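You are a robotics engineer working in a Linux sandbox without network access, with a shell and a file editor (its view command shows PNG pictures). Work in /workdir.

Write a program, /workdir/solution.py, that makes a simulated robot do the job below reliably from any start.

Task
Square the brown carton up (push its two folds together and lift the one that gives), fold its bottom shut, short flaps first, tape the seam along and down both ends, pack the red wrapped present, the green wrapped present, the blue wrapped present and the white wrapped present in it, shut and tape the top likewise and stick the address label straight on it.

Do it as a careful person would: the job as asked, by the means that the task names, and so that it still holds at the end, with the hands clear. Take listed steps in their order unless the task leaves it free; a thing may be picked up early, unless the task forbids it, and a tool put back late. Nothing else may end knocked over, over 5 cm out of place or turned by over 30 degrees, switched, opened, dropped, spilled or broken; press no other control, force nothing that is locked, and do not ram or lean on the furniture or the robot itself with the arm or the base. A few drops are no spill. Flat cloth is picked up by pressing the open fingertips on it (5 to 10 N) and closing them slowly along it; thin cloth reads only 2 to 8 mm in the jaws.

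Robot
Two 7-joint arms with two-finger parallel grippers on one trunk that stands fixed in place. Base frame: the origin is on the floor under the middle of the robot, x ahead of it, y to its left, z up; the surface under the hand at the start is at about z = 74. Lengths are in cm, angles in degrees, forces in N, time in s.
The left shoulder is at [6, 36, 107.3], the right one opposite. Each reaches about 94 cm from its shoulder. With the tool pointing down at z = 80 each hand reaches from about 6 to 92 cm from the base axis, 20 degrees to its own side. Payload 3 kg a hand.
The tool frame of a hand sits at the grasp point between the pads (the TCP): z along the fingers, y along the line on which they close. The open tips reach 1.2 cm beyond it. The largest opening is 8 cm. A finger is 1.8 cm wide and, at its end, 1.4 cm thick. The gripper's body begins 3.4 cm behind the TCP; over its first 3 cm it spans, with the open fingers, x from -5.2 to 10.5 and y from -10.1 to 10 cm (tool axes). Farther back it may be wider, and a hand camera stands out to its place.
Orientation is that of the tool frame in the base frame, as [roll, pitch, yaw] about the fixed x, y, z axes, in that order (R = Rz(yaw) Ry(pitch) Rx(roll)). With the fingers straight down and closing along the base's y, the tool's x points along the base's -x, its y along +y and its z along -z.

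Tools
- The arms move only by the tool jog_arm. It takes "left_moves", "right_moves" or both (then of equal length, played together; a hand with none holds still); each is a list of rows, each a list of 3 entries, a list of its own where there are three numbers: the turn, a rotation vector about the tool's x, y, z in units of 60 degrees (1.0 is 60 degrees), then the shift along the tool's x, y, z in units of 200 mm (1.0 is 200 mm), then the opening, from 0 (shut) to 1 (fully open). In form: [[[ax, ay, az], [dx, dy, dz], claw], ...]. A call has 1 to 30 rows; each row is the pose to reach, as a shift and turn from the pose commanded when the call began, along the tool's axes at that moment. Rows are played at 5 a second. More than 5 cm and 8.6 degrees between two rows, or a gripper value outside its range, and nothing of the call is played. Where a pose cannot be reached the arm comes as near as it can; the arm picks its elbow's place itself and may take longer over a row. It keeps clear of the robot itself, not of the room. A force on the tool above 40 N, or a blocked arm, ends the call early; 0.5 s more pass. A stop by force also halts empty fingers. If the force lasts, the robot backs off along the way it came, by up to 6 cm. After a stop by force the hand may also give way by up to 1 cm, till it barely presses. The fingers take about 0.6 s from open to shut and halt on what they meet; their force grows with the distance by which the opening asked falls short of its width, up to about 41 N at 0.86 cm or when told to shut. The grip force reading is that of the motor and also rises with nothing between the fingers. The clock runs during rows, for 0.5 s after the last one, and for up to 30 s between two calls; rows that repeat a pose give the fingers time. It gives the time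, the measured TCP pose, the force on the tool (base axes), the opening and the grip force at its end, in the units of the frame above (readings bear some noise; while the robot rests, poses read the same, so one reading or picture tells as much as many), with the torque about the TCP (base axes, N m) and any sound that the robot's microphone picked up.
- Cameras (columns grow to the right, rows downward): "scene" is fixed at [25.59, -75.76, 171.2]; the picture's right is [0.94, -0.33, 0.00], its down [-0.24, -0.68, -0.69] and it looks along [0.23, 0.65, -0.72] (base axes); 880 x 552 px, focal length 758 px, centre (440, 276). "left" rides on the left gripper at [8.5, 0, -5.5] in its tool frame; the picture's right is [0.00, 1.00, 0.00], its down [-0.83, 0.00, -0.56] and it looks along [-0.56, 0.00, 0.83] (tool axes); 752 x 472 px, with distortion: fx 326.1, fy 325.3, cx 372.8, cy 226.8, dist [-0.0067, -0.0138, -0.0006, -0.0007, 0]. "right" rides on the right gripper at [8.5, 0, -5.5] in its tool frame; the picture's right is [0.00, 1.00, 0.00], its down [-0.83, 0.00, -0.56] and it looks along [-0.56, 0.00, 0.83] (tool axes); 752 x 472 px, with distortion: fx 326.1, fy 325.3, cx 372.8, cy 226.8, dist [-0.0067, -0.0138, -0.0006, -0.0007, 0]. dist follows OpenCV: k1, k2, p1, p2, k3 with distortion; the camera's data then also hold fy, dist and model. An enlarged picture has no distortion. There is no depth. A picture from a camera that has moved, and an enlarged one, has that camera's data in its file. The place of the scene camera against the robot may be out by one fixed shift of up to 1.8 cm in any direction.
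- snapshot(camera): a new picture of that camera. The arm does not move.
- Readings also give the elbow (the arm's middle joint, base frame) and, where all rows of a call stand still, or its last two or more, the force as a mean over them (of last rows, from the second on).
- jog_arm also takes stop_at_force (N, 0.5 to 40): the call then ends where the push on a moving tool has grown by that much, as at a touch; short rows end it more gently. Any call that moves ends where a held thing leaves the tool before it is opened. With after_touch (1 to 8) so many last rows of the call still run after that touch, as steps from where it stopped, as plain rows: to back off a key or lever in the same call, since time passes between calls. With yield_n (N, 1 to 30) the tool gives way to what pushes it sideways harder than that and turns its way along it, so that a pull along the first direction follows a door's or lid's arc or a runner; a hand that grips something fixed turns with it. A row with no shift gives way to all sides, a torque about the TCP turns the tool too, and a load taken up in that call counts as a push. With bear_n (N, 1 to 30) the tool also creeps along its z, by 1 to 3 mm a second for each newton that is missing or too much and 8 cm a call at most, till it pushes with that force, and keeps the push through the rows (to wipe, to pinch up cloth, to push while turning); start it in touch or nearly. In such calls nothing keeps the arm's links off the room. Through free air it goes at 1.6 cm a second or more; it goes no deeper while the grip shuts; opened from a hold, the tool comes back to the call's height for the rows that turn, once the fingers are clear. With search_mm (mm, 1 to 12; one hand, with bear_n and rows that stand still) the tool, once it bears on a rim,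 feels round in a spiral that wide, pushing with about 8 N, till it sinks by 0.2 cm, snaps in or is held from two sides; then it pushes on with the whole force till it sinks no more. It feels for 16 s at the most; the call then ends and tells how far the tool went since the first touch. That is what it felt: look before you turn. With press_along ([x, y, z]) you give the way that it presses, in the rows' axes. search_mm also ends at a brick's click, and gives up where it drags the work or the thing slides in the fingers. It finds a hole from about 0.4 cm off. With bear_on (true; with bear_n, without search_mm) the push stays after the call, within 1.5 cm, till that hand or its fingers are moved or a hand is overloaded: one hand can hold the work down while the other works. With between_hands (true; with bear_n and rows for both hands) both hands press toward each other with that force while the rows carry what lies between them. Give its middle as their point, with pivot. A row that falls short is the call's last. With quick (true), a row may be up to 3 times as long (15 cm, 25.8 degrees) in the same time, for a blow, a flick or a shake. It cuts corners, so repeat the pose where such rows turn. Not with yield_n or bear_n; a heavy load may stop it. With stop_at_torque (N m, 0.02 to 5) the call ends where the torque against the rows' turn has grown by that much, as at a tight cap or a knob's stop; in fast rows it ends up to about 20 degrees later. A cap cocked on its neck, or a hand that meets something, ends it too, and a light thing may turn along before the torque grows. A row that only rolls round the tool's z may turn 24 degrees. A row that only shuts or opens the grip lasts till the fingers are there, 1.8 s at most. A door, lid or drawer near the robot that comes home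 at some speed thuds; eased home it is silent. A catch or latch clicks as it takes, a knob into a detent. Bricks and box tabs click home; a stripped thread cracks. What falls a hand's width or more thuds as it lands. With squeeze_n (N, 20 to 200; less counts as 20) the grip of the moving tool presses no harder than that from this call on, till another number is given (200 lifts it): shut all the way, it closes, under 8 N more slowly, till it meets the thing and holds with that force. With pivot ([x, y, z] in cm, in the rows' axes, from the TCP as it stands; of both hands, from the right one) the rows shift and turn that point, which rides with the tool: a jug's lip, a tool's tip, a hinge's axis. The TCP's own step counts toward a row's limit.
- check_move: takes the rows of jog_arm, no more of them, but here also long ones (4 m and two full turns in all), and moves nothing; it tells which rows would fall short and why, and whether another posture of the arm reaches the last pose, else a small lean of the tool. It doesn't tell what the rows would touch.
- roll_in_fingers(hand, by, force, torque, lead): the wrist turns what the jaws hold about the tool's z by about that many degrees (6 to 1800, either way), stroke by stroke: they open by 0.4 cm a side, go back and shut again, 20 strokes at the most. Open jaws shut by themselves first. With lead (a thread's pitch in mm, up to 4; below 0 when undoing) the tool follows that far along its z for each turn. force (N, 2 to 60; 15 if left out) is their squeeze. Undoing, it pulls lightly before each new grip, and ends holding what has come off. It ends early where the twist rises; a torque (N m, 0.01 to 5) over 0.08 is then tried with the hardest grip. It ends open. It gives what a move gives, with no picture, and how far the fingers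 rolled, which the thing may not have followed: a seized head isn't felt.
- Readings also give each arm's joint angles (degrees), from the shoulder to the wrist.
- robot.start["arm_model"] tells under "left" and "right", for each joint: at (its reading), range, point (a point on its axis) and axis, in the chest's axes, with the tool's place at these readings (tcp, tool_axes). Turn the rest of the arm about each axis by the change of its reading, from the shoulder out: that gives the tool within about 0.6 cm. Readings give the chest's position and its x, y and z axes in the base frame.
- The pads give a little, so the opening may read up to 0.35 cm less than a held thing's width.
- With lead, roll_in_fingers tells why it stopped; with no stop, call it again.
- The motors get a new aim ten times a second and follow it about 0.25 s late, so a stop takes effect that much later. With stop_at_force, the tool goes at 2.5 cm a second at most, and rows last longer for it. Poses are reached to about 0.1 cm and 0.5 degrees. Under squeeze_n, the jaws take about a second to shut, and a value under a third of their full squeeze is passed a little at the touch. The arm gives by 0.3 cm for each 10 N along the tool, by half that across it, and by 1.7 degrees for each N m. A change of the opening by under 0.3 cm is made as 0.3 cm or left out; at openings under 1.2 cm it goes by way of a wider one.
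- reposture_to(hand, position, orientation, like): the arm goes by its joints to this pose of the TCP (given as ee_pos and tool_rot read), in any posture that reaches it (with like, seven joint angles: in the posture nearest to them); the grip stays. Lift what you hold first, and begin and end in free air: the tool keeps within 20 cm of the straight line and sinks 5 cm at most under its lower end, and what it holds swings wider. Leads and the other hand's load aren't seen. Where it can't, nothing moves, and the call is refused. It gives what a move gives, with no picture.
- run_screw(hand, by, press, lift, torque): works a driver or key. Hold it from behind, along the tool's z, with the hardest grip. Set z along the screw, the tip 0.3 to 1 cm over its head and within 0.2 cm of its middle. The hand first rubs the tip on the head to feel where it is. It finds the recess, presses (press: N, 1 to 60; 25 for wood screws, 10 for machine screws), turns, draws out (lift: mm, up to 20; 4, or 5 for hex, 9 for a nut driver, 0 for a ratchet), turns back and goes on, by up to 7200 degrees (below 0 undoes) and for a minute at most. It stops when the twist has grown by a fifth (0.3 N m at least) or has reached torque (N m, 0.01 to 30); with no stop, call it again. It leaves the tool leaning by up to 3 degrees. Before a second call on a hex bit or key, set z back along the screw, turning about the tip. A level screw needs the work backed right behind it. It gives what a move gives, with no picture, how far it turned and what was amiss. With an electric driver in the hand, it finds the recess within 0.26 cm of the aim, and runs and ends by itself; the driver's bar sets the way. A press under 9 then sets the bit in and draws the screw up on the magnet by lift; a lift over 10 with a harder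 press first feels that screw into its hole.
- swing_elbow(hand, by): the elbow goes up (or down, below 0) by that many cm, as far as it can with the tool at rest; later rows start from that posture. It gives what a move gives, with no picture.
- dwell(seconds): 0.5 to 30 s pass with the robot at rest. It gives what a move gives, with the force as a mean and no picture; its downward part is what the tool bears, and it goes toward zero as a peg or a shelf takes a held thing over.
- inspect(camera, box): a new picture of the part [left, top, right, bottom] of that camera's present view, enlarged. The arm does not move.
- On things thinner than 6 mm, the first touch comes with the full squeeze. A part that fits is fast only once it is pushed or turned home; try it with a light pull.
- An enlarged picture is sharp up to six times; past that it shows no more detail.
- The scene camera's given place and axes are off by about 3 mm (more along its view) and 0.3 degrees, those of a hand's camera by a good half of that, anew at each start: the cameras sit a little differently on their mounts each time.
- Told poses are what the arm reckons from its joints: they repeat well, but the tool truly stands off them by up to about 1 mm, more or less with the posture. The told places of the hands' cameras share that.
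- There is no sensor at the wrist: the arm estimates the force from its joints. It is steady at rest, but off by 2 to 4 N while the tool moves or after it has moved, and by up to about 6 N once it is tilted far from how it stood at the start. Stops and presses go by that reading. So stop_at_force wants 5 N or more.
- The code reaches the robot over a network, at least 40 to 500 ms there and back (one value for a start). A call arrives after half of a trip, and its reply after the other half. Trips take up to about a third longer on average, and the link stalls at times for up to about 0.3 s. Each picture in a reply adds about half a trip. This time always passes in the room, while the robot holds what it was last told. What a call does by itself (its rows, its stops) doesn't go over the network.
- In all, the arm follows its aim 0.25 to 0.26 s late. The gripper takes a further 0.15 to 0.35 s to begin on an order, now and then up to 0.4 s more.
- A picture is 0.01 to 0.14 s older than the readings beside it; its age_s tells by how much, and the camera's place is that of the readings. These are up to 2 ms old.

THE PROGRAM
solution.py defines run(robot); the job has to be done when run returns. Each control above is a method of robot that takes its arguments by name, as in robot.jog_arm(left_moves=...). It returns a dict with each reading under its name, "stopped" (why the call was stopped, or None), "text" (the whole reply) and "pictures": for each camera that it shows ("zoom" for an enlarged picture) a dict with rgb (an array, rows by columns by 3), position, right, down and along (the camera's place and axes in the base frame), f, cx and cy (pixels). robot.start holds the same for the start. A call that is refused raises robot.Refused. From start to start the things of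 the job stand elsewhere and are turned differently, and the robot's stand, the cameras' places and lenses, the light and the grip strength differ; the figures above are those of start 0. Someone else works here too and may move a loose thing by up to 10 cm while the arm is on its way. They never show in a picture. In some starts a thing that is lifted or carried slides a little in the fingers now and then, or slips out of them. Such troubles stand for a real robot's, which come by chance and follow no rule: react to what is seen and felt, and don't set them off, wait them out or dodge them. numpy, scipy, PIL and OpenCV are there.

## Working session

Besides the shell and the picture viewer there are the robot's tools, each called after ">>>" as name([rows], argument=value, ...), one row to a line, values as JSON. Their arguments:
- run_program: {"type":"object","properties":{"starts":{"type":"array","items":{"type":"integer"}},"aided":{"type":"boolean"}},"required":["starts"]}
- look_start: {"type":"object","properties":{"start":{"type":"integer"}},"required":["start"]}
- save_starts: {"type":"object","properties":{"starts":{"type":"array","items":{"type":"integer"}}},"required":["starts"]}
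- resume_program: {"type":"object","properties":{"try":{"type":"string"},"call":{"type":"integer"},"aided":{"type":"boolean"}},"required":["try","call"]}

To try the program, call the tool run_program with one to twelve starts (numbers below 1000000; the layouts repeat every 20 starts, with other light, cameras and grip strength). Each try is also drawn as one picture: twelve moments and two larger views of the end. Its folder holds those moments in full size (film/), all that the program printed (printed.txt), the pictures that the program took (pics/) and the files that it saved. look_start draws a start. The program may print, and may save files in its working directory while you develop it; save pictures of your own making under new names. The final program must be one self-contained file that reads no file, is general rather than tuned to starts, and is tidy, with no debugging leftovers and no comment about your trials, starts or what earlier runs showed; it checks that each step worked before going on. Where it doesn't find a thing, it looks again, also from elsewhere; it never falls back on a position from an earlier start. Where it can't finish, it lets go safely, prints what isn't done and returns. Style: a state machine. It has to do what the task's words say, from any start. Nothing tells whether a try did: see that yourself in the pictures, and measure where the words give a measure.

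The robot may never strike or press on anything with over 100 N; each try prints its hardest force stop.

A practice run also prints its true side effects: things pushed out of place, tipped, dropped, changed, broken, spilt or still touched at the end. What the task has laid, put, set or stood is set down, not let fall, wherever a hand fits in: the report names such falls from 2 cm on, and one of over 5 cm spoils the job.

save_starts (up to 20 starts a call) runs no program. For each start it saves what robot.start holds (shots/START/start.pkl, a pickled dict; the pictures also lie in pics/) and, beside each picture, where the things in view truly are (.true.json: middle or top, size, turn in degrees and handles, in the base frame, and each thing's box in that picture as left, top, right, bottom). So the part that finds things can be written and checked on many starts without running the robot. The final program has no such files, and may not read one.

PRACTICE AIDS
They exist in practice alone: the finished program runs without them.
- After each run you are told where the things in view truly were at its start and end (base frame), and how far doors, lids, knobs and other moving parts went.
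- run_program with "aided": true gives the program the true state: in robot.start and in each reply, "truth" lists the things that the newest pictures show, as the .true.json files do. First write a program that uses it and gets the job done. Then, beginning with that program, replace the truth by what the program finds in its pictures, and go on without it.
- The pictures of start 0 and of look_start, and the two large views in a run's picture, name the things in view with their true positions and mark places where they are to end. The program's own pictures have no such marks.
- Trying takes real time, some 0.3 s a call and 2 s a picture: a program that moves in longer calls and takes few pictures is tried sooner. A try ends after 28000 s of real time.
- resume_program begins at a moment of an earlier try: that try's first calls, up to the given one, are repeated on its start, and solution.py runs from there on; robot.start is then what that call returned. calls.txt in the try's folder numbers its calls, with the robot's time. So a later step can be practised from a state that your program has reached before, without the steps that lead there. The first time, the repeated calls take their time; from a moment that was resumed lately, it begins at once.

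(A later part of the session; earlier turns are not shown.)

```bash
cd /workdir; cat src/p8*.py | head -420
```

```text
# ---------------------------------------------------------------- the job

STEPS = ('square the carton', 'fold the bottom', 'tape the bottom', *(f'pack the {name} present' for name in PRESENTS),
         'fold the top', 'tape the top', 'stick the label on')
SURVEYS = (((50, 16, 126, 3), (44, -26, 126, 18)), ((40, 24, 128, 10), (56, -34, 128, 2)),
           ((54, 6, 122, 6), (38, -22, 128, 8)))

# The hand's body fits the carton only along its middle, so the presents go there in two stacks, the right one first.
# For each layer and stack: the hand's lean, its offset along the present and its place across the carton.
STOWAGE = (((15, 1.6, 0.3), (20, -1.0, 2.7)), ((0, 1.4, -2.0), (10, -1.0, 2.7)))
FLOOR = 0.5


def sweep(*stations, step=5):
    """Values in steps from the first station through the others, without the first."""
    return [value for first, last in zip(stations, stations[1:])
            for value in np.linspace(first, last, int(np.ceil(np.abs(np.subtract(last, first)).max() / step)) + 1)[1:]]


def expect(condition, complaint):
    if not condition:
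        raise Trouble(complaint)


class Job:
    """Each state looks at what it needs, acts, checks the result and returns the next state."""

    def __init__(self, robot):
        self.arms, self.scene, self.done = Arms(robot), Scene(), set()
        self.flat = self.carton = self.place = self.gun_grip = self.skew = None
        self.setbacks, self.bends, self.rips = Counter(), 0, 0
        self.stacks, self.blocked, self.views, self.lifted, self.jams = ([], []), [], [], False, 0

    @property
    def end(self):
        """The end of the carton that is up."""
        return 'bottom' if self.carton.frame.p[2] > ON_FLAPS - 1 else 'top'

    def unpacked(self):
        return [name for name in PRESENTS if f'pack the {name} present' not in self.done]

    def next_state(self):
        """What the standing carton needs next, as it was last seen."""
        long, short = self.carton.long.values(), self.carton.short.values()
        if self.rips:
            return self.check_taped
        if f'tape the {self.end}' in self.done:
            return self.turn_over if self.end == 'bottom' else self.take_label
        if self.lifted and find_inside(self.views, self.unpacked()[0], self.carton.frame) is not None:
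            return self.take_out
        if self.end == 'top' and self.unpacked():
            return self.pack if max(long) < -45 else self.open_long_flaps
        if min(long) > 26:
            return self.hold_flaps_shut
        if min(short) > 45:
            return self.fold_long_flaps
        lowest, highest = (-14, -2) if self.end == 'top' or self.setbacks['fold_short_flaps'] else (-14, 6)
        return self.fold_short_flaps if lowest < min(long) and max(long) < highest else self.raise_long_flaps

    # ---- looking

    def clear_height(self):
        return (self.carton.frame.p[2] if self.carton else ON_FLAPS) + 12

    def clutter(self):
        return [frame @ solid for frame, solid in self.scene.small_things()]

    def overview(self, which=0):
        self.arms.travel(self.clear_height(), **{hand: aim_camera(vec(x, y, z), (x + ahead, y, TABLE), -X).jaws(8)
                                                 for hand, (x, y, z, ahead) in zip(HANDS, SURVEYS[which])})
        self.arms.unwind()
        return [self.arms.look(hand) for hand in HANDS]

    def views_across(self, centre, z, yaw=65):
        self.arms.travel(self.clear_height(), **{hand: overlook(sign, centre, z, yaw) for hand, sign in SIGN.items()})
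        self.arms.unwind()
        return [self.arms.look(hand, self.clutter()) for hand in HANDS]

    def measure(self, *guesses):
        """Look at the standing carton and keep whichever guess, once fitted, shows it best."""
        frame = guesses[0].frame
        for yaw, rise in ((65, 28), (45, 34)):
            self.views = self.views_across(frame.p, min(frame.p[2] + rise, 121), yaw)
            carton = best_carton(self.views, guesses)
            if carton:
                self.carton = carton
                return
        raise Trouble('the carton is not seen as expected')

    def stand_by(self):
        """The right hand goes where it is out of the left one's way and has the carton in view."""
        self.arms.travel(self.clear_height(), right=overlook(-1, self.carton.frame.p - 16 * Y, TABLE + 38))

    def carton_stayed(self):
        """A glance from the right hand, since somebody may have moved the carton."""
        seen = best_carton([self.arms.look(RIGHT, self.clutter())], [self.carton])
        return bool(seen) and seen.frame.gap(self.carton.frame)[0] < 1.5

    def taken(self):
        """Where no present and no board can be."""
        scene = self.scene
        solids = [rectangle(0, scene.edge, -90, 90), rectangle(0, 120, scene.left_end, 90)]
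        solids += gun_solids(scene.gun) + [scene.feeder @ FEEDER, scene.label @ LABEL]
        solids += [scene.leaflet @ rectangle(-0.5, 30, -25, 25)] if scene.leaflet else []
        return solids + (self.carton.solids()[:1] if self.carton else [self.flat @ FLAT])

    # ---- states

    def survey(self):
        scene, views = self.scene, []
        for which in range(len(SURVEYS)):
            views += self.overview(which)
            scene.edge, scene.right_end, scene.left_end = find_table(views)
            scene.leaflet = find_leaflet(views, scene.edge)
            scene.gun = scene.gun_home = find_gun(views)
            scene.label = scene.feeder = find_label(views)
            self.flat = find_flat_carton(views)
            if self.flat and scene.gun and scene.label:
                scene.board = find_board(views, self.taken())
            if scene.board:
                scene.presents = {name: find_present(views[-2], name, scene.board, self.taken()) for name in PRESENTS}
                if all(scene.presents.values()) and scene.leaflet:
                    break
        expect(scene.board, 'the things of the job were not all found')
        return self.slide_carton

    def find_flat_again(self):
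        for which in range(len(SURVEYS)):
            flat = find_flat_carton(self.overview(which))
            if flat:
                self.flat = flat
                return
        raise Trouble('the flat carton was not found')

    def follow_flat(self, hands):
        """True if the flat carton still lies about where it was seen."""
        flat = follow_flat_carton([self.arms.look(hand, self.clutter()) for hand in hands], self.flat)
        if flat and self.flat.gap(flat)[0] < 2 and self.flat.gap(flat)[1] < 5:
            self.flat = flat
            return True
        self.find_flat_again()
        return False

    def slide_carton(self):
        """Slide the flat carton to where both hands fit beside its folds, the one that gives on the left."""
        arms, goal = self.arms, self.scene.place_for_squaring(self.flat)
        for _ in range(4):
            shift, turn = self.flat.gap(goal)
            if shift < 1.2 and turn < 4:
                break
            midway = self.flat.toward(goal, 0.5).yaw
            press = Pose([0, 0, 2.3], down(wrap(midway - 45, 180) + 45 - midway), 8)
            arms.travel(TABLE + 20, left=overlook(1, goal.p + 20 * Y, TABLE + 42), right=self.flat @ press.up(12))
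            if not self.follow_flat(HANDS):
                continue
            arms.move(right=self.flat @ press.up(1), step=2.5)
            arms.move(right=self.flat @ press.up(-0.6), step=0.3)
            arms.move(right=[frame @ press.up(-0.6) for frame in self.scene.way_to_slide(self.flat, goal)],
                      step=1, turn=3)
            self.find_flat_again()
        expect(self.flat.gap(goal)[0] < 3 and self.flat.gap(goal)[1] < 10, 'the flat carton did not slide')
        return self.square

    def square(self):
        """Push the folds together, lift the one that gives, and open the tube past square so that it stays open."""
        arms = self.arms
        arms.travel(TABLE + 20, **{hand: self.flat @ beside_fold(sign, 1, 16) for hand, sign in SIGN.items()})
        if not self.follow_flat(HANDS):
            return self.slide_carton if self.setback(self.slide_carton, 'the flat carton has moved') else None
        flat, preload = self.flat, 0.72 + 0.2 * self.setbacks['square']
        arms.move_both(flat, beside_fold, [(1, 4)], step=2.5)
        expect(not arms.move_both(flat, beside_fold, [(1, 1.4)], step=0.5, stop_at_force=10),
               'a hand met something beside the carton')
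        arms.move_both(flat, beside_fold, [-preload], step=0.25)
        arms.move(left=[flat @ fold_lifted(angle, preload) for angle in sweep(0, 35, step=1.5)])
        arms.move_both(flat, folds_opened, sweep((37.5, 0, 0), (60, 25, 10), (90, 40, 20), (115, 60, 32), step=3.5))
        try:
            arms.move_both(flat, folds_opened, sweep((115, 60, 32), (136, 78, 42), step=2), stop_at_force=15)
        finally:
            back = sweep((122, 66, 35), (110, 57, 30), (85, 40, 22), (66, 30, 20), step=3.5)
            arms.move_both(flat, folds_opened, back)
        arms.move(left=arms.aim[LEFT].moved(flat.R @ vec(-8, 0, 4)),
                  right=arms.aim[RIGHT].moved(flat.R @ vec(3, 0, 10)), step=0.8)
        return self.stand_up

    def stand_up(self):
        """Pinch the upper bottom flap and set the tube on its top flaps, its long walls across the robot."""
        arms = self.arms
        tube = find_lying_carton(self.views_across(self.flat.p, TABLE + 40), self.flat)
        if tube is None:
            self.find_flat_again()
            return self.slide_carton if self.setback(self.square, 'the carton did not open') else None
        x, y, yaw, corner = tube
        crease = level(x, y, yaw) @ level(2 * HALF_WIDTH * cos(corner), -5.05, 90, SKIN + 2 * HALF_WIDTH * sin(corner))
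        self.place = self.scene.place_for_taping(ON_FLAPS, self.flat.p)
        arms.travel(TABLE + 28, left=crease @ at_lying_flap(12, 12, 40), right=overlook(-1, self.place.p - 22 * Y, 112))
        arms.move(left=crease @ [at_lying_flap(11.5, 0.5), at_lying_flap(5.3, 0)], step=2)
        arms.move(left=[crease @ at_lying_flap(5.3, rise, 62, opening)
                        for rise, opening in ((0.3, 3), (0.8, 1.5)) + ((1.5, 0),) * 4])
        expect(arms.pose[LEFT].opening > 0.15, 'the flap was missed')
        on_flap = Pose([-HALF_WIDTH * cos(corner), -HALF_WIDTH * sin(corner), 5.65], down(180), 0)
        pinch = within_reach(LEFT, level(*self.place.p[:2], 90, ON_FLAPS) @ on_flap.up(8)).up(-8)
        with arms.carrying():
            arms.move(left=[crease @ at_lying_flap(5.3, 9, 62, 0), crease @ at_lying_flap(1, 16, 40, 0), pinch.up(8)],
                      step=2, turn=5)
            arms.move(left=pinch.up(2.5), step=1.5)
        arms.move(left=pinch.up(-1.2), step=0.4, stop_at_force=6)
        arms.grip(LEFT, 4)
        self.measure(Carton(pinch @ on_flap.inv(), 85 - corner))
        self.done.add('square the carton')
        return self.next_state()

    def turn_carton(self, goal):
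        """Pinch the right long flap and carry the open carton to the goal frame."""
        arms = self.arms
        for _ in range(3):
            carton = self.carton
            shift, turn = carton.frame.gap(goal)
            if shift < 2 and turn < 6:
                return
            pinch = pinch_right_flap(carton.long[-1])
            arms.travel(self.clear_height() + 2, left=overlook(1, goal.p + 14 * Y, self.clear_height() + 10),
                        right=carton.frame @ pinch.up(4))
            missed = arms.move(right=carton.frame @ pinch, step=0.5, stop_at_force=10) or arms.grip(RIGHT, 0) < 0.15
            if not missed:
                pinch = pinch.jaws(0)
                arms.move(right=[carton.frame.toward(goal, share) @ pinch.up(0.6) for share in np.linspace(0, 1, 17)]
                          + [goal @ pinch], step=1.5)
                carton = carton.placed(goal)
            arms.grip(RIGHT, 4)
            self.measure(carton)
        raise Trouble('the carton did not turn')

    def fold_short_flaps(self):
        """Both at once and past level, so that they stay well bent."""
        arms = self.arms
        if self.end == 'top':
            self.place = self.scene.place_for_taping(ON_BOTTOM, self.carton.frame.p)
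        self.turn_carton(level(*self.place.p[:2], 90, self.place.p[2]))
        frame = self.carton.frame
        y = np.clip(4.1 - FLAP * sin(self.carton.long[1]), 3.7, 5.7)  # the long flap passes between fingers and camera
        arms.travel(self.clear_height(), **{hand: frame @ at_short(sign, y, -4, 12) for hand, sign in SIGN.items()})
        arms.move_both(frame, at_short, [(y, -3.5, 4)], step=2)
        arms.move_both(frame, push_short, [(y, angle) for angle in (0, *sweep(0, 128))], step=0.6, stop_at_force=20)
        reached = (frame.inv() @ arms.aim[LEFT]).p
        angle = np.clip(bearing([reached[2], 11 - reached[0]]), 0, 90)
        arms.move_both(frame, push_short, [(y, share * angle) for share in (1, 0.7, 0.45)], step=1)
        arms.move_both(frame, at_short, [(y, 0, 12)])
        self.measure(Carton(frame, 2, self.carton.long.values(), (60, 60)))
        expect(min(self.carton.short.values()) > 45, 'the short flaps did not fold')
        return self.next_state()

    def fold_long_flaps(self):
        """Upright short flaps would wedge the long ones, so they are held down until the right one covers them."""
        arms = self.arms
        if self.carton.long[-1] < 15:
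            self.turn_carton(self.place)
        frame, (left, right), x = self.carton.frame, self.carton.long.values(), self.carton.between_short_flaps(4.4)

        def edge(side, first, last):
            return [frame @ on_long_edge(side, angle) for angle in sweep(first, last, step=4)]
        first = press_short_flaps(x, 11, 0) if right < 35 else on_long_edge(1, left, 4)
        arms.travel(self.clear_height(), left=frame @ first, right=frame @ on_long_edge(-1, right, 4, 33))
        if right < 35:
            arms.move(left=frame @ press_short_flaps(x, 6, 0), step=2.5)
            arms.move(left=frame @ [press_short_flaps(x, 0, 0), press_short_flaps(x, -1, 8)], step=0.8)
        arms.move(right=frame @ on_long_edge(-1, right, 0.6), step=1.5)
        arms.move(right=frame @ on_long_edge(-1, right), step=0.3)
        if right < 35:
            arms.move(right=edge(-1, right, 40))
            arms.move(left=frame @ press_short_flaps(x, 11, 8), step=2)
            arms.grip(LEFT, 0)
        left -= 3
        arms.move(left=frame @ [on_long_edge(1, left, 4), on_long_edge(1, left, 0.6)], step=1.5)
        arms.move(left=frame @ on_long_edge(1, left), step=0.3)
        arms.move(right=edge(-1, max(right, 40), 66))
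        expect(not arms.move(left=edge(1, left, 66), stop_at_force=18), 'the left long flap did not follow')
        arms.move_both(frame, on_long_edge, sweep(66, 90, step=4))
        arms.call('dwell', seconds=10 if self.end == 'top' else 2)
        arms.move_both(frame, on_long_edge, [(angle, 0.3, 55) for angle in (80, 70, 60, 50, 40)] + [(35, 3, 45)],
                       step=1)
        self.measure(Carton(frame, 2, (47, 47), (85, 85)))
        expect(min(self.carton.long.values()) > 26, 'the long flaps did not fold')
        return self.next_state()

    def hold_flaps_shut(self):
        arms, frame = self.arms, self.carton.frame
        first = np.clip(min(self.carton.long.values()) - 12, 15, 35)
        arms.travel(self.clear_height(), left=frame @ on_long_flaps(first, 5),
                    right=frame @ Pose([2, -20, 20], down(90), 8))
        arms.move(left=frame @ on_long_flaps(first, 1.5), step=2)
        arms.move(left=frame @ [*map(on_long_flaps, sweep(first, 90)), on_long_flaps(90, -0.4)])
        shut = best_carton([arms.look(RIGHT, self.clutter())], [Carton(frame, 2, (90, 90), (90, 90))])
        expect(shut and min(shut.long.values()) > 75, 'the long flaps are not shut')
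        self.carton = shut
        self.done.add(f'fold the {self.end}')
        return self.take_gun

    def grip_gun(self, grip, squeeze):
        arms, grip = self.arms, grip.jaws(6)
        arms.move(right=grip @ Pose(-5.5 * Z, opening=6), step=2.5)
        expect(not arms.move(right=grip @ Pose(-0.5 * Z, opening=6), step=0.5, stop_at_force=10),
               'the hand met the tape gun too early')
        arms.move(right=grip, step=0.3)
        expect(1.8 < arms.grip(RIGHT, 0, squeeze_n=squeeze) < 2.6, 'the tape gun was missed')

    def take_gun(self):
        arms, scene = self.arms, self.scene
        expect(scene.gun, 'the tape gun is lost')
        for _ in range(3):
            arms.travel(self.clear_height() + 2, right=scene.gun @ Pose([-5, -1.8, 16], down(0), 8))
            believed, scene.gun = scene.gun, find_gun([arms.look(RIGHT)])
            expect(scene.gun, 'the tape gun is not where it was')
            scene.gun_home = scene.gun_home if self.gun_grip else scene.gun
            if scene.gun.gap(believed)[0] < 2:
                break
        gun, scene.gun, self.gun_grip = scene.gun, None, GUN_GRIP
        expect(not scene.crowding(cloud(hand_at(gun @ GUN_GRIP)), self.carton, 0.5), 'the tape gun is hemmed in')
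        self.grip_gun(gun @ GUN_GRIP, 200)
        arms.move(right=[gun @ gun_raised(share) @ GUN_GRIP for share in np.linspace(0, 1, 11)])
        return self.tape

    def see_fallen_gun(self):
        """The gun's pose, and the views that it was found in."""
        arms = self.arms
        for which in range(len(SURVEYS)):
            views = self.overview(which)
            for view in views:
                view.hide(self.clutter())
            red = find_red(views)
            if red is None:
                continue
            views = []
            for yaw in (70, 0, -70):
                arms.travel(self.clear_height(), left=overlook(1, vec(50, 25, 0), TABLE + 38),
                            right=within_reach(RIGHT, overlook(-1, red, TABLE + 38, yaw)))
                views.append(arms.look(RIGHT, self.clutter()))
            gun = find_fallen_gun(views)
            if gun:
                return gun, views
        raise Trouble('the tape gun was not found')

    def fetch_gun(self):
        """One step toward having the fallen gun lie at its place again, the right way up."""
        scene, home = self.scene, self.scene.gun_home
        gun, views = self.see_fallen_gun()
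        lying = level(*gun.p[:2], gun.yaw, GUN_Z)
        upright, (shift, turn) = gun.R[2, 2] > 0.95 and gun.p[2] < GUN_Z + 2, lying.gap(home)
        if upright and shift < 12 and turn < 45 and scene.risk([lying @ GUN_GRIP.jaws(6)], self.carton) < 1:
            scene.gun = lying
            return self.look_again
        grips = [(lean, twist) for lean in range(-225, 46, 15) for twist in (0, 180)]
        grip = scene.safest(grips, lambda *grip: [gun @ on_gun_tail(*grip, back) for back in (0, 8)], self.carton)
        if grip and not (upright and turn < 35):
            self.lay_gun_back(gun, views, *grip)
        else:
            self.pull_gun(gun)
        raise Trouble('the tape gun had to be moved')

    def come_over(self, pose):
        """Take the right hand slowly to a pose in free air, turning its wrist the way that stays within its range."""
        arms, above = self.arms, self.clear_height() + 6
        halfway = down(20 + wrap(facing(pose) - 40) / 2)
        arms.move(right=[within_reach(RIGHT, Pose([*pose.p[:2], above], R, pose.opening)) for R in (halfway, pose.R)])
        expect(not arms.move(right=pose, step=0.5, stop_at_force=15), 'the hand met something above the tape gun')

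    def pull_gun(self, gun):
        """Press on its roll and draw it along."""
        arms, way = self.arms, self.scene.pull_for(gun, self.carton)

        def poses(yaw, lean):
            return [on_gun_roll(gun, yaw, lean).moved(shift) for shift in (0 * Z, 8 * Z, way)]
        option = self.scene.safest([(yaw, lean) for lean in (0, 15, 30, 45) for yaw in (0, 30, -30, 60, -60, 90, -90)],
                                   poses, self.carton)
        expect(option, 'the tape gun is out of reach')
        touch = poses(*option)[0]
        self.come_over(touch.up(3))
        expect(arms.move(right=touch.up(-2), step=0.2, stop_at_force=7), 'the tape gun was missed')
        pressing = {'bear_n': 15, 'press_along': (-Z @ touch.R).tolist()}
        arms.move(right=[arms.aim[RIGHT]] * 4 + [arms.aim[RIGHT].moved(way)], step=0.7, **pressing)

    def lay_gun_back(self, gun, views, lean, twist):
        """Lift it by its handle's end, swing it to hang hub forward, and lay it down at its place."""
        arms, home, grip = self.arms, self.scene.gun_home, gun @ on_gun_tail(lean, twist)
        self.come_over(gun @ on_gun_tail(lean, twist, 8))
        gun = find_fallen_gun(views + [arms.look(RIGHT, self.clutter())], gun) or gun
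        self.grip_gun(gun @ on_gun_tail(lean, twist), 20)
        goal = level(max(home.p[0], 55), home.p[1], -15 if twist else home.yaw, GUN_Z)
        way = [gun.p + share * (goal.p - gun.p) for share in np.linspace(0, 1, 5)]
        over_carton = min(np.hypot(*(point - self.carton.frame.p)[:2]) for point in way) < 24
        height = (self.carton.frame.p[2] if over_carton else TABLE) + 32
        hung = [within_reach(RIGHT, Pose([*point[:2], height], down(yaw), 0))
                for point, yaw in zip(way, np.linspace(40 + wrap(facing(grip) - 40), goal.yaw + twist, 5))]
        arms.move(right=hung[0], step=1.5)
        arms.move(right=hung[1:], step=2.5)
        arms.move(right=[goal @ Pose([-3, -1.77, 29], lay_by_tail(0, lean, twist).R, 0) for lean in (0, 32, -32)],
                  step=2.5, turn=6)
        arms.move(right=[goal @ lay_by_tail(slope, np.interp(slope, (45, 90), (-32, 0)), twist)
                         for slope in (0, *sweep(0, 80))], step=2.5)
        arms.move(right=goal @ lay_by_tail(90, 0, twist), step=0.5, stop_at_force=10)
        arms.grip(RIGHT, 6)
        above = self.clear_height() + 6
        arms.travel(above, right=within_reach(RIGHT, Pose([*goal.p[:2], above], down(twist / 2), 8)))

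    def gun_at(self, x, rise, tilt, y=0, twist=0):
        """The right hand's pose for a station of the gun, twisted against the handle by so many degrees."""
        grip = Pose(self.gun_grip.p, rot(Z, twist) @ self.gun_grip.R, 0)
        return self.carton.frame @ gun_on_lid(x, rise, tilt, y) @ grip

    def roll_on_wall(self, end, tilt, first, last):
        """The jaws give under the gun's leverage, so with the roller on the wall a twist of the hand sets its push.

        The roll rips audibly for each 2 cm or so of tape that sticks; the count is returned."""
        arms, x = self.arms, end * (HALF_LENGTH + SKIN + 0.9)
        twist = np.interp(arms.squeeze[RIGHT], (20, 34), (11, 3)) + 2 * (end < 0)
        arms.sounds.clear()
        for extra in (0, 4):
            arms.move(right=[self.gun_at(x, first, tilt), self.gun_at(x, first, tilt, twist=-end * (twist + extra)),
```

```bash
cd /workdir; cat src/p8*.py | tail -n +421
```

```text
                             self.gun_at(x, last, tilt, twist=-end * (twist + extra + 2))], step=0.45, turn=2)
            arms.move(right=self.gun_at(x, last, tilt), turn=3)
            if arms.sounds.count('rip') >= 2:
                break
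        expect('rip' in arms.sounds, 'the tape did not stick to the wall')
        return arms.sounds.count('rip')

    def roll_onto_lid(self, opening):
        """The handle slides in the jaws, so the lid is felt for; pried jaws tell of a roller caught behind the edge."""
        arms = self.arms
        arms.move(right=[self.gun_at(12.6, 0.4, 0), self.gun_at(12.4, 2.6, 0)], step=0.6)
        for rise in np.arange(2.6, 5.5, 0.7):
            caught = arms.move(right=self.gun_at(10, rise, 0), step=0.5, stop_at_force=12)
            if not caught and arms.pose[RIGHT].opening < opening + 0.08:
                break
        expect(arms.move(right=self.gun_at(10, -0.3, 0), step=0.25, stop_at_force=8), 'the roller missed the lid')
        slide = (arms.aim[RIGHT].p - self.gun_at(10, 1.15, 0).p)[2]
        self.gun_grip = self.gun_grip.moved(-slide * X)

    def roll_on_lid(self, stations, weight):
        """Keep the roller's push at about 9 N."""
        for x, tilt in stations:
            self.arms.move(right=self.gun_at(x, 0.8, tilt), step=0.7)
            excess = np.clip(self.arms.force[RIGHT][2] - weight - 9, -9, 30)
            self.gun_grip = self.gun_grip.moved(-excess / 30 * X)

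    def carry_gun(self, *frames):
        """Low over the table, from where it is through these frames."""
        frames = [self.arms.aim[RIGHT] @ self.gun_grip.inv(), *frames]
        self.arms.move(right=[frame @ self.gun_grip for pair in zip(frames, frames[1:]) for frame in gun_way(*pair)[1:]],
                       step=2.5)

    def tape(self):
        try:
            self.run_tape()
        except Trouble as trouble:
            if not isinstance(trouble, Slip):
                self.put_gun_back()
            raise
        self.put_gun_back()
        return self.check_taped

    def run_tape(self):
        """Up the far wall, along the seam and down the near wall; tilting the gun back then cuts the tape."""
        arms, frame, gun = self.arms, self.carton.frame, self.gun_at
        self.carry_gun((arms.aim[RIGHT] @ GUN_GRIP.inv()).up(2.5), frame @ gun_on_lid(14, -6, 0, GUN_BESIDE_WALL))
        arms.move(right=[gun(14, -6, 0), gun(13.2, -6, 0)], step=2)
        weight, opening = arms.force[RIGHT][2], arms.pose[RIGHT].opening
        rips = self.roll_on_wall(1, 0, -6, -0.5)
        self.roll_onto_lid(opening)
        arms.move(left=frame @ on_long_flaps(90, -0.4))
        self.roll_on_lid(((10, 0), (8, 0), (4, 0)), weight)
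        expect(arms.pose[RIGHT].opening < opening + 0.3, 'the roller is caught')
        arms.move(left=[frame @ on_long_flaps(90, 1.5), frame @ on_long_flaps(90, 3).moved(6 * Y)], step=1)
        arms.move(left=[frame @ on_long_flaps(90, 7).moved(14 * Y), frame @ hold_beside_tape(10).moved(8 * Y)])
        self.roll_on_lid(((1, 5), (-2, 10), (-6, 20), (-9, 28)), weight)
        arms.move(left=frame @ [hold_beside_tape(6), hold_beside_tape(1)], step=2.5)
        arms.move(left=frame @ hold_beside_tape(-0.7), step=0.3)
        with arms.carrying():
            arms.move(right=[gun(-10.6, 0.8, 32), gun(-11.5, 1.8, 40), gun(-13.2, 1.2, 55), gun(-13.2, -1.8, 66)],
                      step=0.7)
        self.rips = min(rips, self.roll_on_wall(-1, 66, -2, -5.8))
        for tilt in range(46, 20, -4):
            arms.move(right=gun(-12.2, -5.8, tilt), turn=3)
            if 'snap' in arms.sounds or np.linalg.norm(arms.force[RIGHT] - weight * Z) > 8:
                break
        arms.move(right=[gun(-15, -5, tilt), gun(-15, -5, 20, -6), gun(-15, -4, 10, GUN_BESIDE_WALL)], step=1.5)

    def put_gun_back(self):
        """Sideways off the carton, then down on its nose and flat."""
        arms, frame, home = self.arms, self.carton.frame, self.scene.gun_home
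        gun = arms.aim[RIGHT] @ self.gun_grip.inv()
        aside = vec(0, min(GUN_BESIDE_WALL - 2 - (frame.inv() @ gun @ GUN_ROLLER)[1], 0), 1)
        self.carry_gun(gun.moved(frame.R @ aside), home @ gun_raised(1).up(2.5))
        arms.move(right=[home @ gun_raised(share).up(0.3) @ self.gun_grip for share in np.linspace(1, 0, 11)], step=1.2,
                  left=arms.aim[LEFT].at_height(self.clear_height()))
        arms.move(right=home.up(-0.5) @ self.gun_grip, step=0.3, stop_at_force=9)
        arms.grip(RIGHT, 6)
        self.scene.gun = home

    def check_taped(self):
        self.measure(self.carton)
        rips, self.rips = self.rips, 0
        expect(min(self.carton.long.values()) > 75, 'the tape does not hold the flaps')
        expect(taped_share(self.views, self.carton.frame) > 0.9, 'the tape does not cover the seam')
        expect(rips > 1 or self.setbacks['check_taped'] > 1, 'the tape does not reach far down both ends')
        self.done.add(f'tape the {self.end}')
        return self.next_state()

    def turn_over(self):
        """Squeeze the long walls between both hands' fingertips and roll the carton end over end."""
        arms, axis = self.arms, self.carton.frame.at_height(0)

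        def squeeze(*stations, **options):
            return arms.move_both(axis, squeeze_wall, stations, **options)
        arms.travel(self.clear_height(), **{hand: axis @ squeeze_wall(sign, FLIP_GRIP_Z + 14, 0, 4)
                                            for hand, sign in SIGN.items()})
        squeeze((FLIP_GRIP_Z + 5, 0, 1.5), step=2.5)
        expect(not squeeze((FLIP_GRIP_Z, 0, 1.5), step=0.5, stop_at_force=10), 'a hand met something beside the carton')
        squeeze((FLIP_GRIP_Z, 0, -0.8), step=0.4)
        swing = np.clip(44 - left_wrist_bend(arms.aim[LEFT]), 0, 14)
        with arms.carrying():
            squeeze((FLIP_Z, 0, -0.8), step=1.5)
            squeeze(*((FLIP_Z, turn, -0.8, -swing * sin(turn)) for turn in sweep(0, 180, step=6)))
            squeeze((FLIP_END_Z + 1.5, 180, -0.8), step=1.2)
        squeeze((FLIP_END_Z - 0.1, 180, -0.8), step=0.3)
        squeeze((FLIP_END_Z, 180, 1.5), step=0.5)
        squeeze((FLIP_END_Z + 6, 180, 2), (FLIP_END_Z + 22, 180, 6), (FLIP_END_Z + 22, 90, 6))
        self.measure(Carton(axis.at_height(ON_BOTTOM), -2), self.carton)
        expect(self.end == 'top', 'the carton was not turned over')
        return self.next_state()

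    def open_long_flaps(self):
        """Bend the long flaps far out, so that they stay clear of the hand's camera."""
        arms, frame = self.arms, self.carton.frame
        arms.travel(self.clear_height(), **{hand: frame @ at_long(sign, 2, 11, 15) for hand, sign in SIGN.items()})
        arms.move_both(frame, at_long, [(2, 5.5, 15)], step=2)
        arms.move_both(frame, push_long_out, [0, *sweep(0, -125, step=6)])
        arms.move_both(frame, push_long_out, [-100, -75, -50], step=1.5)
        self.measure(Carton(frame, self.carton.shear, (-64, -64)))
        expect(max(self.carton.long.values()) < -45, 'the long flaps did not stay open')
        return self.next_state()

    def clearest(self, name, options):
        """Of these lists of left hand poses, the one with the most room that keeps the wrist within its range."""
        others = copy(self.scene)
        others.presents = {key: present for key, present in self.scene.presents.items() if key != name}

        def cost(poses):
            points = cloud([solid for pose in poses for solid in hand_at(pose)])
            blocked = sum(poses[0].gap(pose)[0] < 1 and poses[0].gap(pose)[1] < 30 for pose in self.blocked)
            return others.crowding(points, self.carton, 1) + wrist_strain(poses[0]) + blocked
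        return min(options, key=lambda poses: cost(poses) + (poses[0].opening > 7) / 10)

    def next_stack(self):
        return int(len(self.stacks[1]) < len(self.stacks[0]))

    def stowage(self, stack):
        return STOWAGE[bool(self.stacks[stack])][stack]

    def stowed(self, stack, height):
        """The left hand's pose with a present of this height on that stack."""
        lean, _, across = self.stowage(stack)
        z = FLOOR + height + (sum(self.stacks[stack]) - 0.2 if self.stacks[stack] else 0)
        return self.carton.frame.at_height(TABLE) @ Pose([0, across, z], leaning(-90, lean), 0)

    def grasp_for(self, name):
        (frame, size), (lean, offset, _) = self.scene.presents[name], self.stowage(self.next_stack())
        grasps = []
        for turn in range(0, 360, 90):
            length, width = abs(rot(Z, turn) @ size)[:2]
            along = np.clip(offset, 1.2 - length / 2, length / 2 - 1.2)
            grasp = Pose([-along, 0, size[2] - 0.6], leaning(0, lean), min(width + 1.6, 8))
            grasps.append([frame @ level(0, 0, turn, 0) @ grasp])
        return self.clearest(name, grasps)[0]

    def see_presents(self, views, wanted):
        """Bring the presents' places up to date; how far the wanted one was from where it was believed."""
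        presents, before = self.scene.presents, self.scene.presents[wanted]
        presents[wanted] = None
        for name in self.unpacked():
            found = (find_present(view, name, self.scene.board, self.taken()) for view in views)
            presents[name] = next(filter(None, found), presents[name])
        return before.frame.gap(presents[wanted].frame)[0] if before and presents[wanted] else np.inf

    def reach_for(self, name):
        """Come down over the present until it is seen right between the fingers; False if the carton is in the way."""
        arms, scene, rise = self.arms, self.scene, 13
        searches = iter(range(-1, len(SURVEYS)))
        for _ in range(10):
            if scene.presents[name]:
                grasp = self.grasp_for(name).jaws(8)
                hemmed_in = room_beside(self.carton, grasp) < 0.3
                rise = 18 if hemmed_in else rise
                arms.travel(TABLE + (16 if rise < 13 else 25), left=grasp.up(max(rise, 13)))
                arms.move(left=grasp.up(rise), step=2.5)
                error = self.see_presents([arms.look(LEFT)], name)
                if rise != 13 and error < 1:
                    return not hemmed_in
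                rise = 4 if error < 3 else 13
            elif (which := next(searches, 0)) < 0:
                arms.travel(TABLE + 25, left=overlook(1, scene.board.p, TABLE + 25))
                self.see_presents([arms.look(LEFT)], name)
            else:
                self.see_presents(self.overview(which), name)
                self.stand_by()
        raise Trouble(f'the {name} present was not found')

    def fetch_present(self, name):
        """It lies too close to the carton for an upright hand, so a leaning one takes it to the board."""
        frame, size = self.scene.presents[name]
        way = self.clearest(name, [
            [frame @ level(0, 0, turn + skew, 0) @ tool(size[2] * Z, leaning(0, lean), 8, (back - 0.6) * Z)
             for back in (0, 3, 6, 14)]
            for turn in range(0, 360, 90) if abs(rot(Z, turn) @ size)[1] < 6
            for skew in (0, -20, 20) for lean in (0, -15, -30, 15, 30, 45)])
        self.arms.travel(TABLE + 25, left=way[-1])
        self.arms.move(left=way[0], step=0.5, stop_at_force=10)
        self.put_on_board(name, frame, size, way[-1].p - way[0].p + Z)

    def put_on_board(self, name, frame, size, way_out):
        """Grip the present that stands on this frame, take it out that way and set it down where the board has room."""
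        arms, scene = self.arms, self.scene
        expect(arms.grip(LEFT, 0, squeeze_n=20) > 2.4, f'the {name} present was missed')
        held, opening = arms.aim[LEFT], min(arms.pose[LEFT].opening + 1.6, 8)
        scene.presents[name], grip = None, frame.inv() @ held
        place = scene.place_on_board(frame.yaw, grip.jaws(opening), size, self.carton)
        with arms.carrying():
            arms.move(left=[held.up(0.5), held.moved(way_out)], step=0.5, stop_at_force=20)
            arms.travel(TABLE + 25, left=place @ grip.up(5))
        arms.move(left=place @ grip.up(-2), step=0.4, stop_at_force=7)
        arms.grip(LEFT, opening)
        scene.presents[name], self.lifted = Present(place, size), False

    def topple(self, name):
        """A present that has come to stand on its end is too tall for the carton."""
        frame, size = self.scene.presents[name]
        turns = (0, 180) if size[0] < size[1] else (90, 270)
        pushes = [[frame @ level(0, 0, turn, 0) @ Pose([x, 0, size[2] + 0.2], down(yaw), 0)
                   for x in (-min(size) / 2 - 1.6, 2)] for turn in turns for yaw in (0, 180)]
        start, end = self.clearest(name, pushes)
        self.arms.travel(TABLE + 20, left=start.up(2))
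        self.arms.move(left=[start, end, end.up(3)], step=0.6, stop_at_force=10)

    def push_stack_aside(self):
        """Push the right stack's upper present over to the wall, to make room for the left stack."""
        floor, top = self.carton.frame.at_height(TABLE), FLOOR + sum(self.stacks[0])
        way = [floor @ Pose([0, y, top + z], leaning(-90, lean), 2)
               for y, z, lean in ((3.8, 2.2, 24), (3.8, 0.3, 24), (0.8, 0.3, 16), (1.5, 1.1, 17))]
        self.arms.move(left=[self.arms.aim[LEFT].at_height(way[0].p[2]), *way], step=0.7, stop_at_force=15)
        self.arms.move(left=self.arms.aim[LEFT].at_height(TABLE + 25), step=2.5)

    def count_packed(self, name):
        self.scene.presents[name], self.lifted, self.jams = None, False, 0
        self.done.add(f'pack the {name} present')

    def pack(self):
        arms, name, stack = self.arms, self.unpacked()[0], self.next_stack()
        self.stand_by()
        if self.jams and stack:
            arms.travel(TABLE + 25, left=self.stowed(1, 0).at_height(TABLE + 16).jaws(2))
            self.push_stack_aside()
        if not self.reach_for(name):
            self.fetch_present(name)
            raise Trouble(f'the {name} present lay too close to the carton')
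        (frame, size), grasp = self.scene.presents[name], self.grasp_for(name)
        if size[2] > 5.2:
            self.topple(name)
            raise Trouble(f'the {name} present stood on its end')
        width, stowed = abs(grasp.R[:, 1] @ frame.R) @ size, self.stowed(stack, size[2])
        arms.move(left=grasp.up(3), step=2.5)
        if arms.move(left=grasp, step=0.5, stop_at_force=10):
            self.blocked.append(grasp)
            raise Trouble(f'the hand met something on its way to the {name} present')
        expect(abs(arms.grip(LEFT, 0, squeeze_n=20) - width) < 0.5, f'the {name} present was missed')
        self.lifted = True
        with arms.carrying():
            arms.move(left=grasp.jaws(0).up(3), step=1.5)
            arms.move(left=[grasp.jaws(0).at_height(TABLE + 25), stowed.at_height(TABLE + 25)])
            expect(self.carton_stayed(), 'the carton has moved')
            arms.move(left=stowed.at_height(TABLE + 16), step=2.5)
            arms.move(left=stowed, step=0.5, stop_at_force=12)
            if arms.aim[LEFT].p[2] > (ON_BOTTOM - 1.2 if self.jams else stowed.p[2] + 1.5):
                self.jams += 1
                raise Trouble(f'the {name} present does not go in')
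        expect(abs(arms.pose[LEFT].opening - width) < 0.5, f'the {name} present slipped out')
        arms.grip(LEFT, min(width + 1.2, 8))
        self.stacks[stack].append(size[2])
        self.count_packed(name)
        if not stack and len(self.stacks[0]) == 1:
            self.push_stack_aside()
        self.measure(self.carton)
        return self.next_state()

    def take_out(self):
        """A present that fell into the carton goes back to the board; where the hand cannot get at it, it stays."""
        name, frame = self.unpacked()[0], self.carton.frame
        x, y, _ = find_inside(self.views, name, frame) + 0.6 * X
        stack, size = int(y > 0), vec(*PRESENTS[name])
        if abs(x) > 4 or self.setbacks['take_out'] % 3 == 2:
            self.stacks[stack].extend([size[2]] * int(abs(x) < 4))
            self.count_packed(name)
            return self.next_state()
        grasp = self.stowed(stack, size[2]).moved(np.clip(x, -0.8, 0.8) * frame.R[:, 0]).jaws(8)
        self.stand_by()
        self.arms.travel(TABLE + 25, left=grasp.at_height(TABLE + 16))
        self.arms.move(left=grasp, step=0.5, stop_at_force=10)
        under_hand = level(*grasp.p[:2], facing(grasp), grasp.p[2] + 0.6 - size[2])
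        self.put_on_board(name, under_hand, size, (TABLE + 16 - self.arms.aim[LEFT].p[2]) * Z)
        return self.look_again

    def raise_long_flaps(self):
        """Bring the long flaps back to just outside upright, where the short ones pass between them."""
        arms, frame, angles = self.arms, self.carton.frame, self.carton.long
        self.bends += 1
        expect(self.bends % 5, 'the long flaps do not stay upright')
        inward = [hand for hand, sign in SIGN.items() if angles[sign] > -14]
        if len(inward) < 2:
            first = min(angles.values()) - 10
            outside = against_flap(first - 5, 8.5, 30, 0.9, 1)
            arms.travel(self.clear_height(), **{hand: frame @ at_long(sign, outside[0] - 1, 14, 15)
                                                for hand, sign in SIGN.items()})
            arms.move_both(frame, at_long, [(*outside, 30)], step=2.5)
            arms.move_both(frame, push_long_in, [first, *sweep(first, 14 + 4 * self.bends, step=7)])
            arms.move_both(frame, at_long, [(-7, 7, 35)], step=1.5)
        else:
            arms.travel(self.clear_height(), **{hand: frame @ at_long(sign, 2.7, 12, 22) for hand, sign in SIGN.items()})
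            arms.move_both(frame, at_long, [(2.7, 6.2, 22)], step=2)
            arms.move_both(frame, push_long_out, [-12], step=0.5)
            arms.move_both(frame, at_long, [(2, 6.2, 18)])
        self.measure(Carton(frame, self.carton.shear, (-5, -5), self.carton.short.values()))
        return self.next_state()

    def take_label(self):
        arms, scene = self.arms, self.scene
        self.stand_by()
        for rise in (17, 17, 30, 17):
            arms.travel(self.clear_height(), left=scene.label @ Pose([-4, 0, rise], down(-60), 8))
            label = find_label([arms.look(LEFT)])
            settled = label is not None and rise < 20 and label.gap(scene.label)[0] < 2
            scene.label = scene.feeder = label or scene.label
            if settled:
                break
        expect(settled, 'the label was not found')
        expect(self.carton_stayed(), 'the carton has moved')
        self.skew = np.clip((22 + left_wrist_bend(label @ under_label(0, 0, 0, 0))) / 1.75, 0, 22)

        def under(*stations):
            return [label @ under_label(self.skew, *station) for station in stations]
        beside = label @ level(-3, -14, 15, 0) @ under_label(self.skew, 0, 14, 3.5)  # round the wrist's straight posture
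        arms.move(left=[Pose(beside.p, down(-60), 3.5), beside, *under((-1.5, 6, 3.5))])
        arms.move(left=under((-1, -1.4, 3.5), (1, -1.1, 3.5), (1.3, 0.3, 3.5), (1.9, 1.6, 3.5)), step=0.6)
        arms.move(left=under(*((1.9, 1.6, opening) for opening in (3, 2.5, 2, 1.5, 1, 0.5, 0))), squeeze_n=200)
        arms.grip(LEFT, 0)
        arms.move(left=under((2.2, 3, 0), (2.8, 6, 0), (3, 13, 0)), step=0.6)
        return self.stick_label

    def stick_label(self):
        """Stand the hanging label on its far end on the left flap, tip it down flat, let go and press it on."""
        arms, frame, skew = self.arms, self.carton.frame, self.skew
        arms.move(left=frame @ lay_label(skew, 57).up(8), step=2.5)
        arms.move(left=frame @ lay_label(skew, 57).up(1), step=1.5)
        arms.move(left=[frame @ lay_label(skew, angle) for angle in (57, *sweep(57, 0))], step=0.6)
        arms.grip(LEFT, 1.2)
        arms.move(left=frame @ lay_label(skew, 0, 1.2, 3), step=0.3)
        arms.move(left=frame @ lay_label(skew, 0, 1.2, 8), step=1)
        laid = frame @ level(-0.5, 3.6, 0, LID)
        watching = laid @ Pose([0, -3, 14], down(-90), 8)
        arms.travel(self.clear_height(), left=watching)
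        label = find_label_on_lid(arms.look(LEFT), laid)
        expect(label, 'the label is not on the carton')
        for x in (4, 0, -4):
            press = label @ tool([x, 0, 0], down(0), 3)
            arms.move(left=press.up(2), step=2.5)
            arms.move(left=press.up(-0.8), step=0.3, stop_at_force=10)
            arms.move(left=press.up(2), step=1)
        arms.travel(self.clear_height(), left=watching)
        label = find_label_on_lid(arms.look(LEFT), label)
        expect(label and abs(wrap(label.yaw - frame.yaw, 180)) < 8, 'the label does not lie straight on the carton')
        self.done.add('stick the label on')
        return self.park

    def park(self):
        self.arms.travel(self.clear_height(), **{hand: Pose([42, 12 + 16 * sign, 116], down(0), 8)
                                                 for hand, sign in SIGN.items()})

    # ---- setbacks

    def setback(self, state, reason):
        """Note it; True while the state is worth another try."""
        print(f'{state.__name__}: {reason}')
        self.setbacks[state.__name__] += 1
        return self.setbacks[state.__name__] < (9 if state in (self.pack, self.tape, self.fetch_gun) else 4)

    def let_go(self):
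        """Each hand rises and leaves the other one's side; the left one may have to wait for the right one."""
        arms = self.arms
        for hand in (LEFT, RIGHT, LEFT):
            try:
                arms.withdraw(hand, self.clear_height())
                if SIGN[hand] * arms.aim[hand].p[1] < -10:
                    arms.move(**{hand: arms.aim[hand].moved(-arms.aim[hand].p[1] * Y)}, step=2.5)
            except Trouble as trouble:
                print(f'letting go: {trouble}')

    def look_again(self):
        if not self.scene.board:
            return self.survey
        if not self.carton:
            return self.stand_up
        if not self.scene.gun and self.setbacks['fetch_gun'] < 8:
            return self.fetch_gun
        guesses = [self.carton]
        if self.end == 'bottom' and 'tape the bottom' in self.done:
            guesses.insert(0, Carton(self.carton.frame.at_height(ON_BOTTOM)))
        self.measure(*guesses)
        return self.next_state()

    def run(self, state):
        while state:
            try:
                state = state()
            except Trouble as trouble:
                state = self.look_again if self.setback(state, trouble) else None
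                self.let_go()
        self.let_go()
        left_over = [step for step in STEPS if step not in self.done]
        print('Not done: ' + ', '.join(left_over) if left_over else 'All done.')


def run(robot):
    job = Job(robot)
    job.run(job.survey)
```

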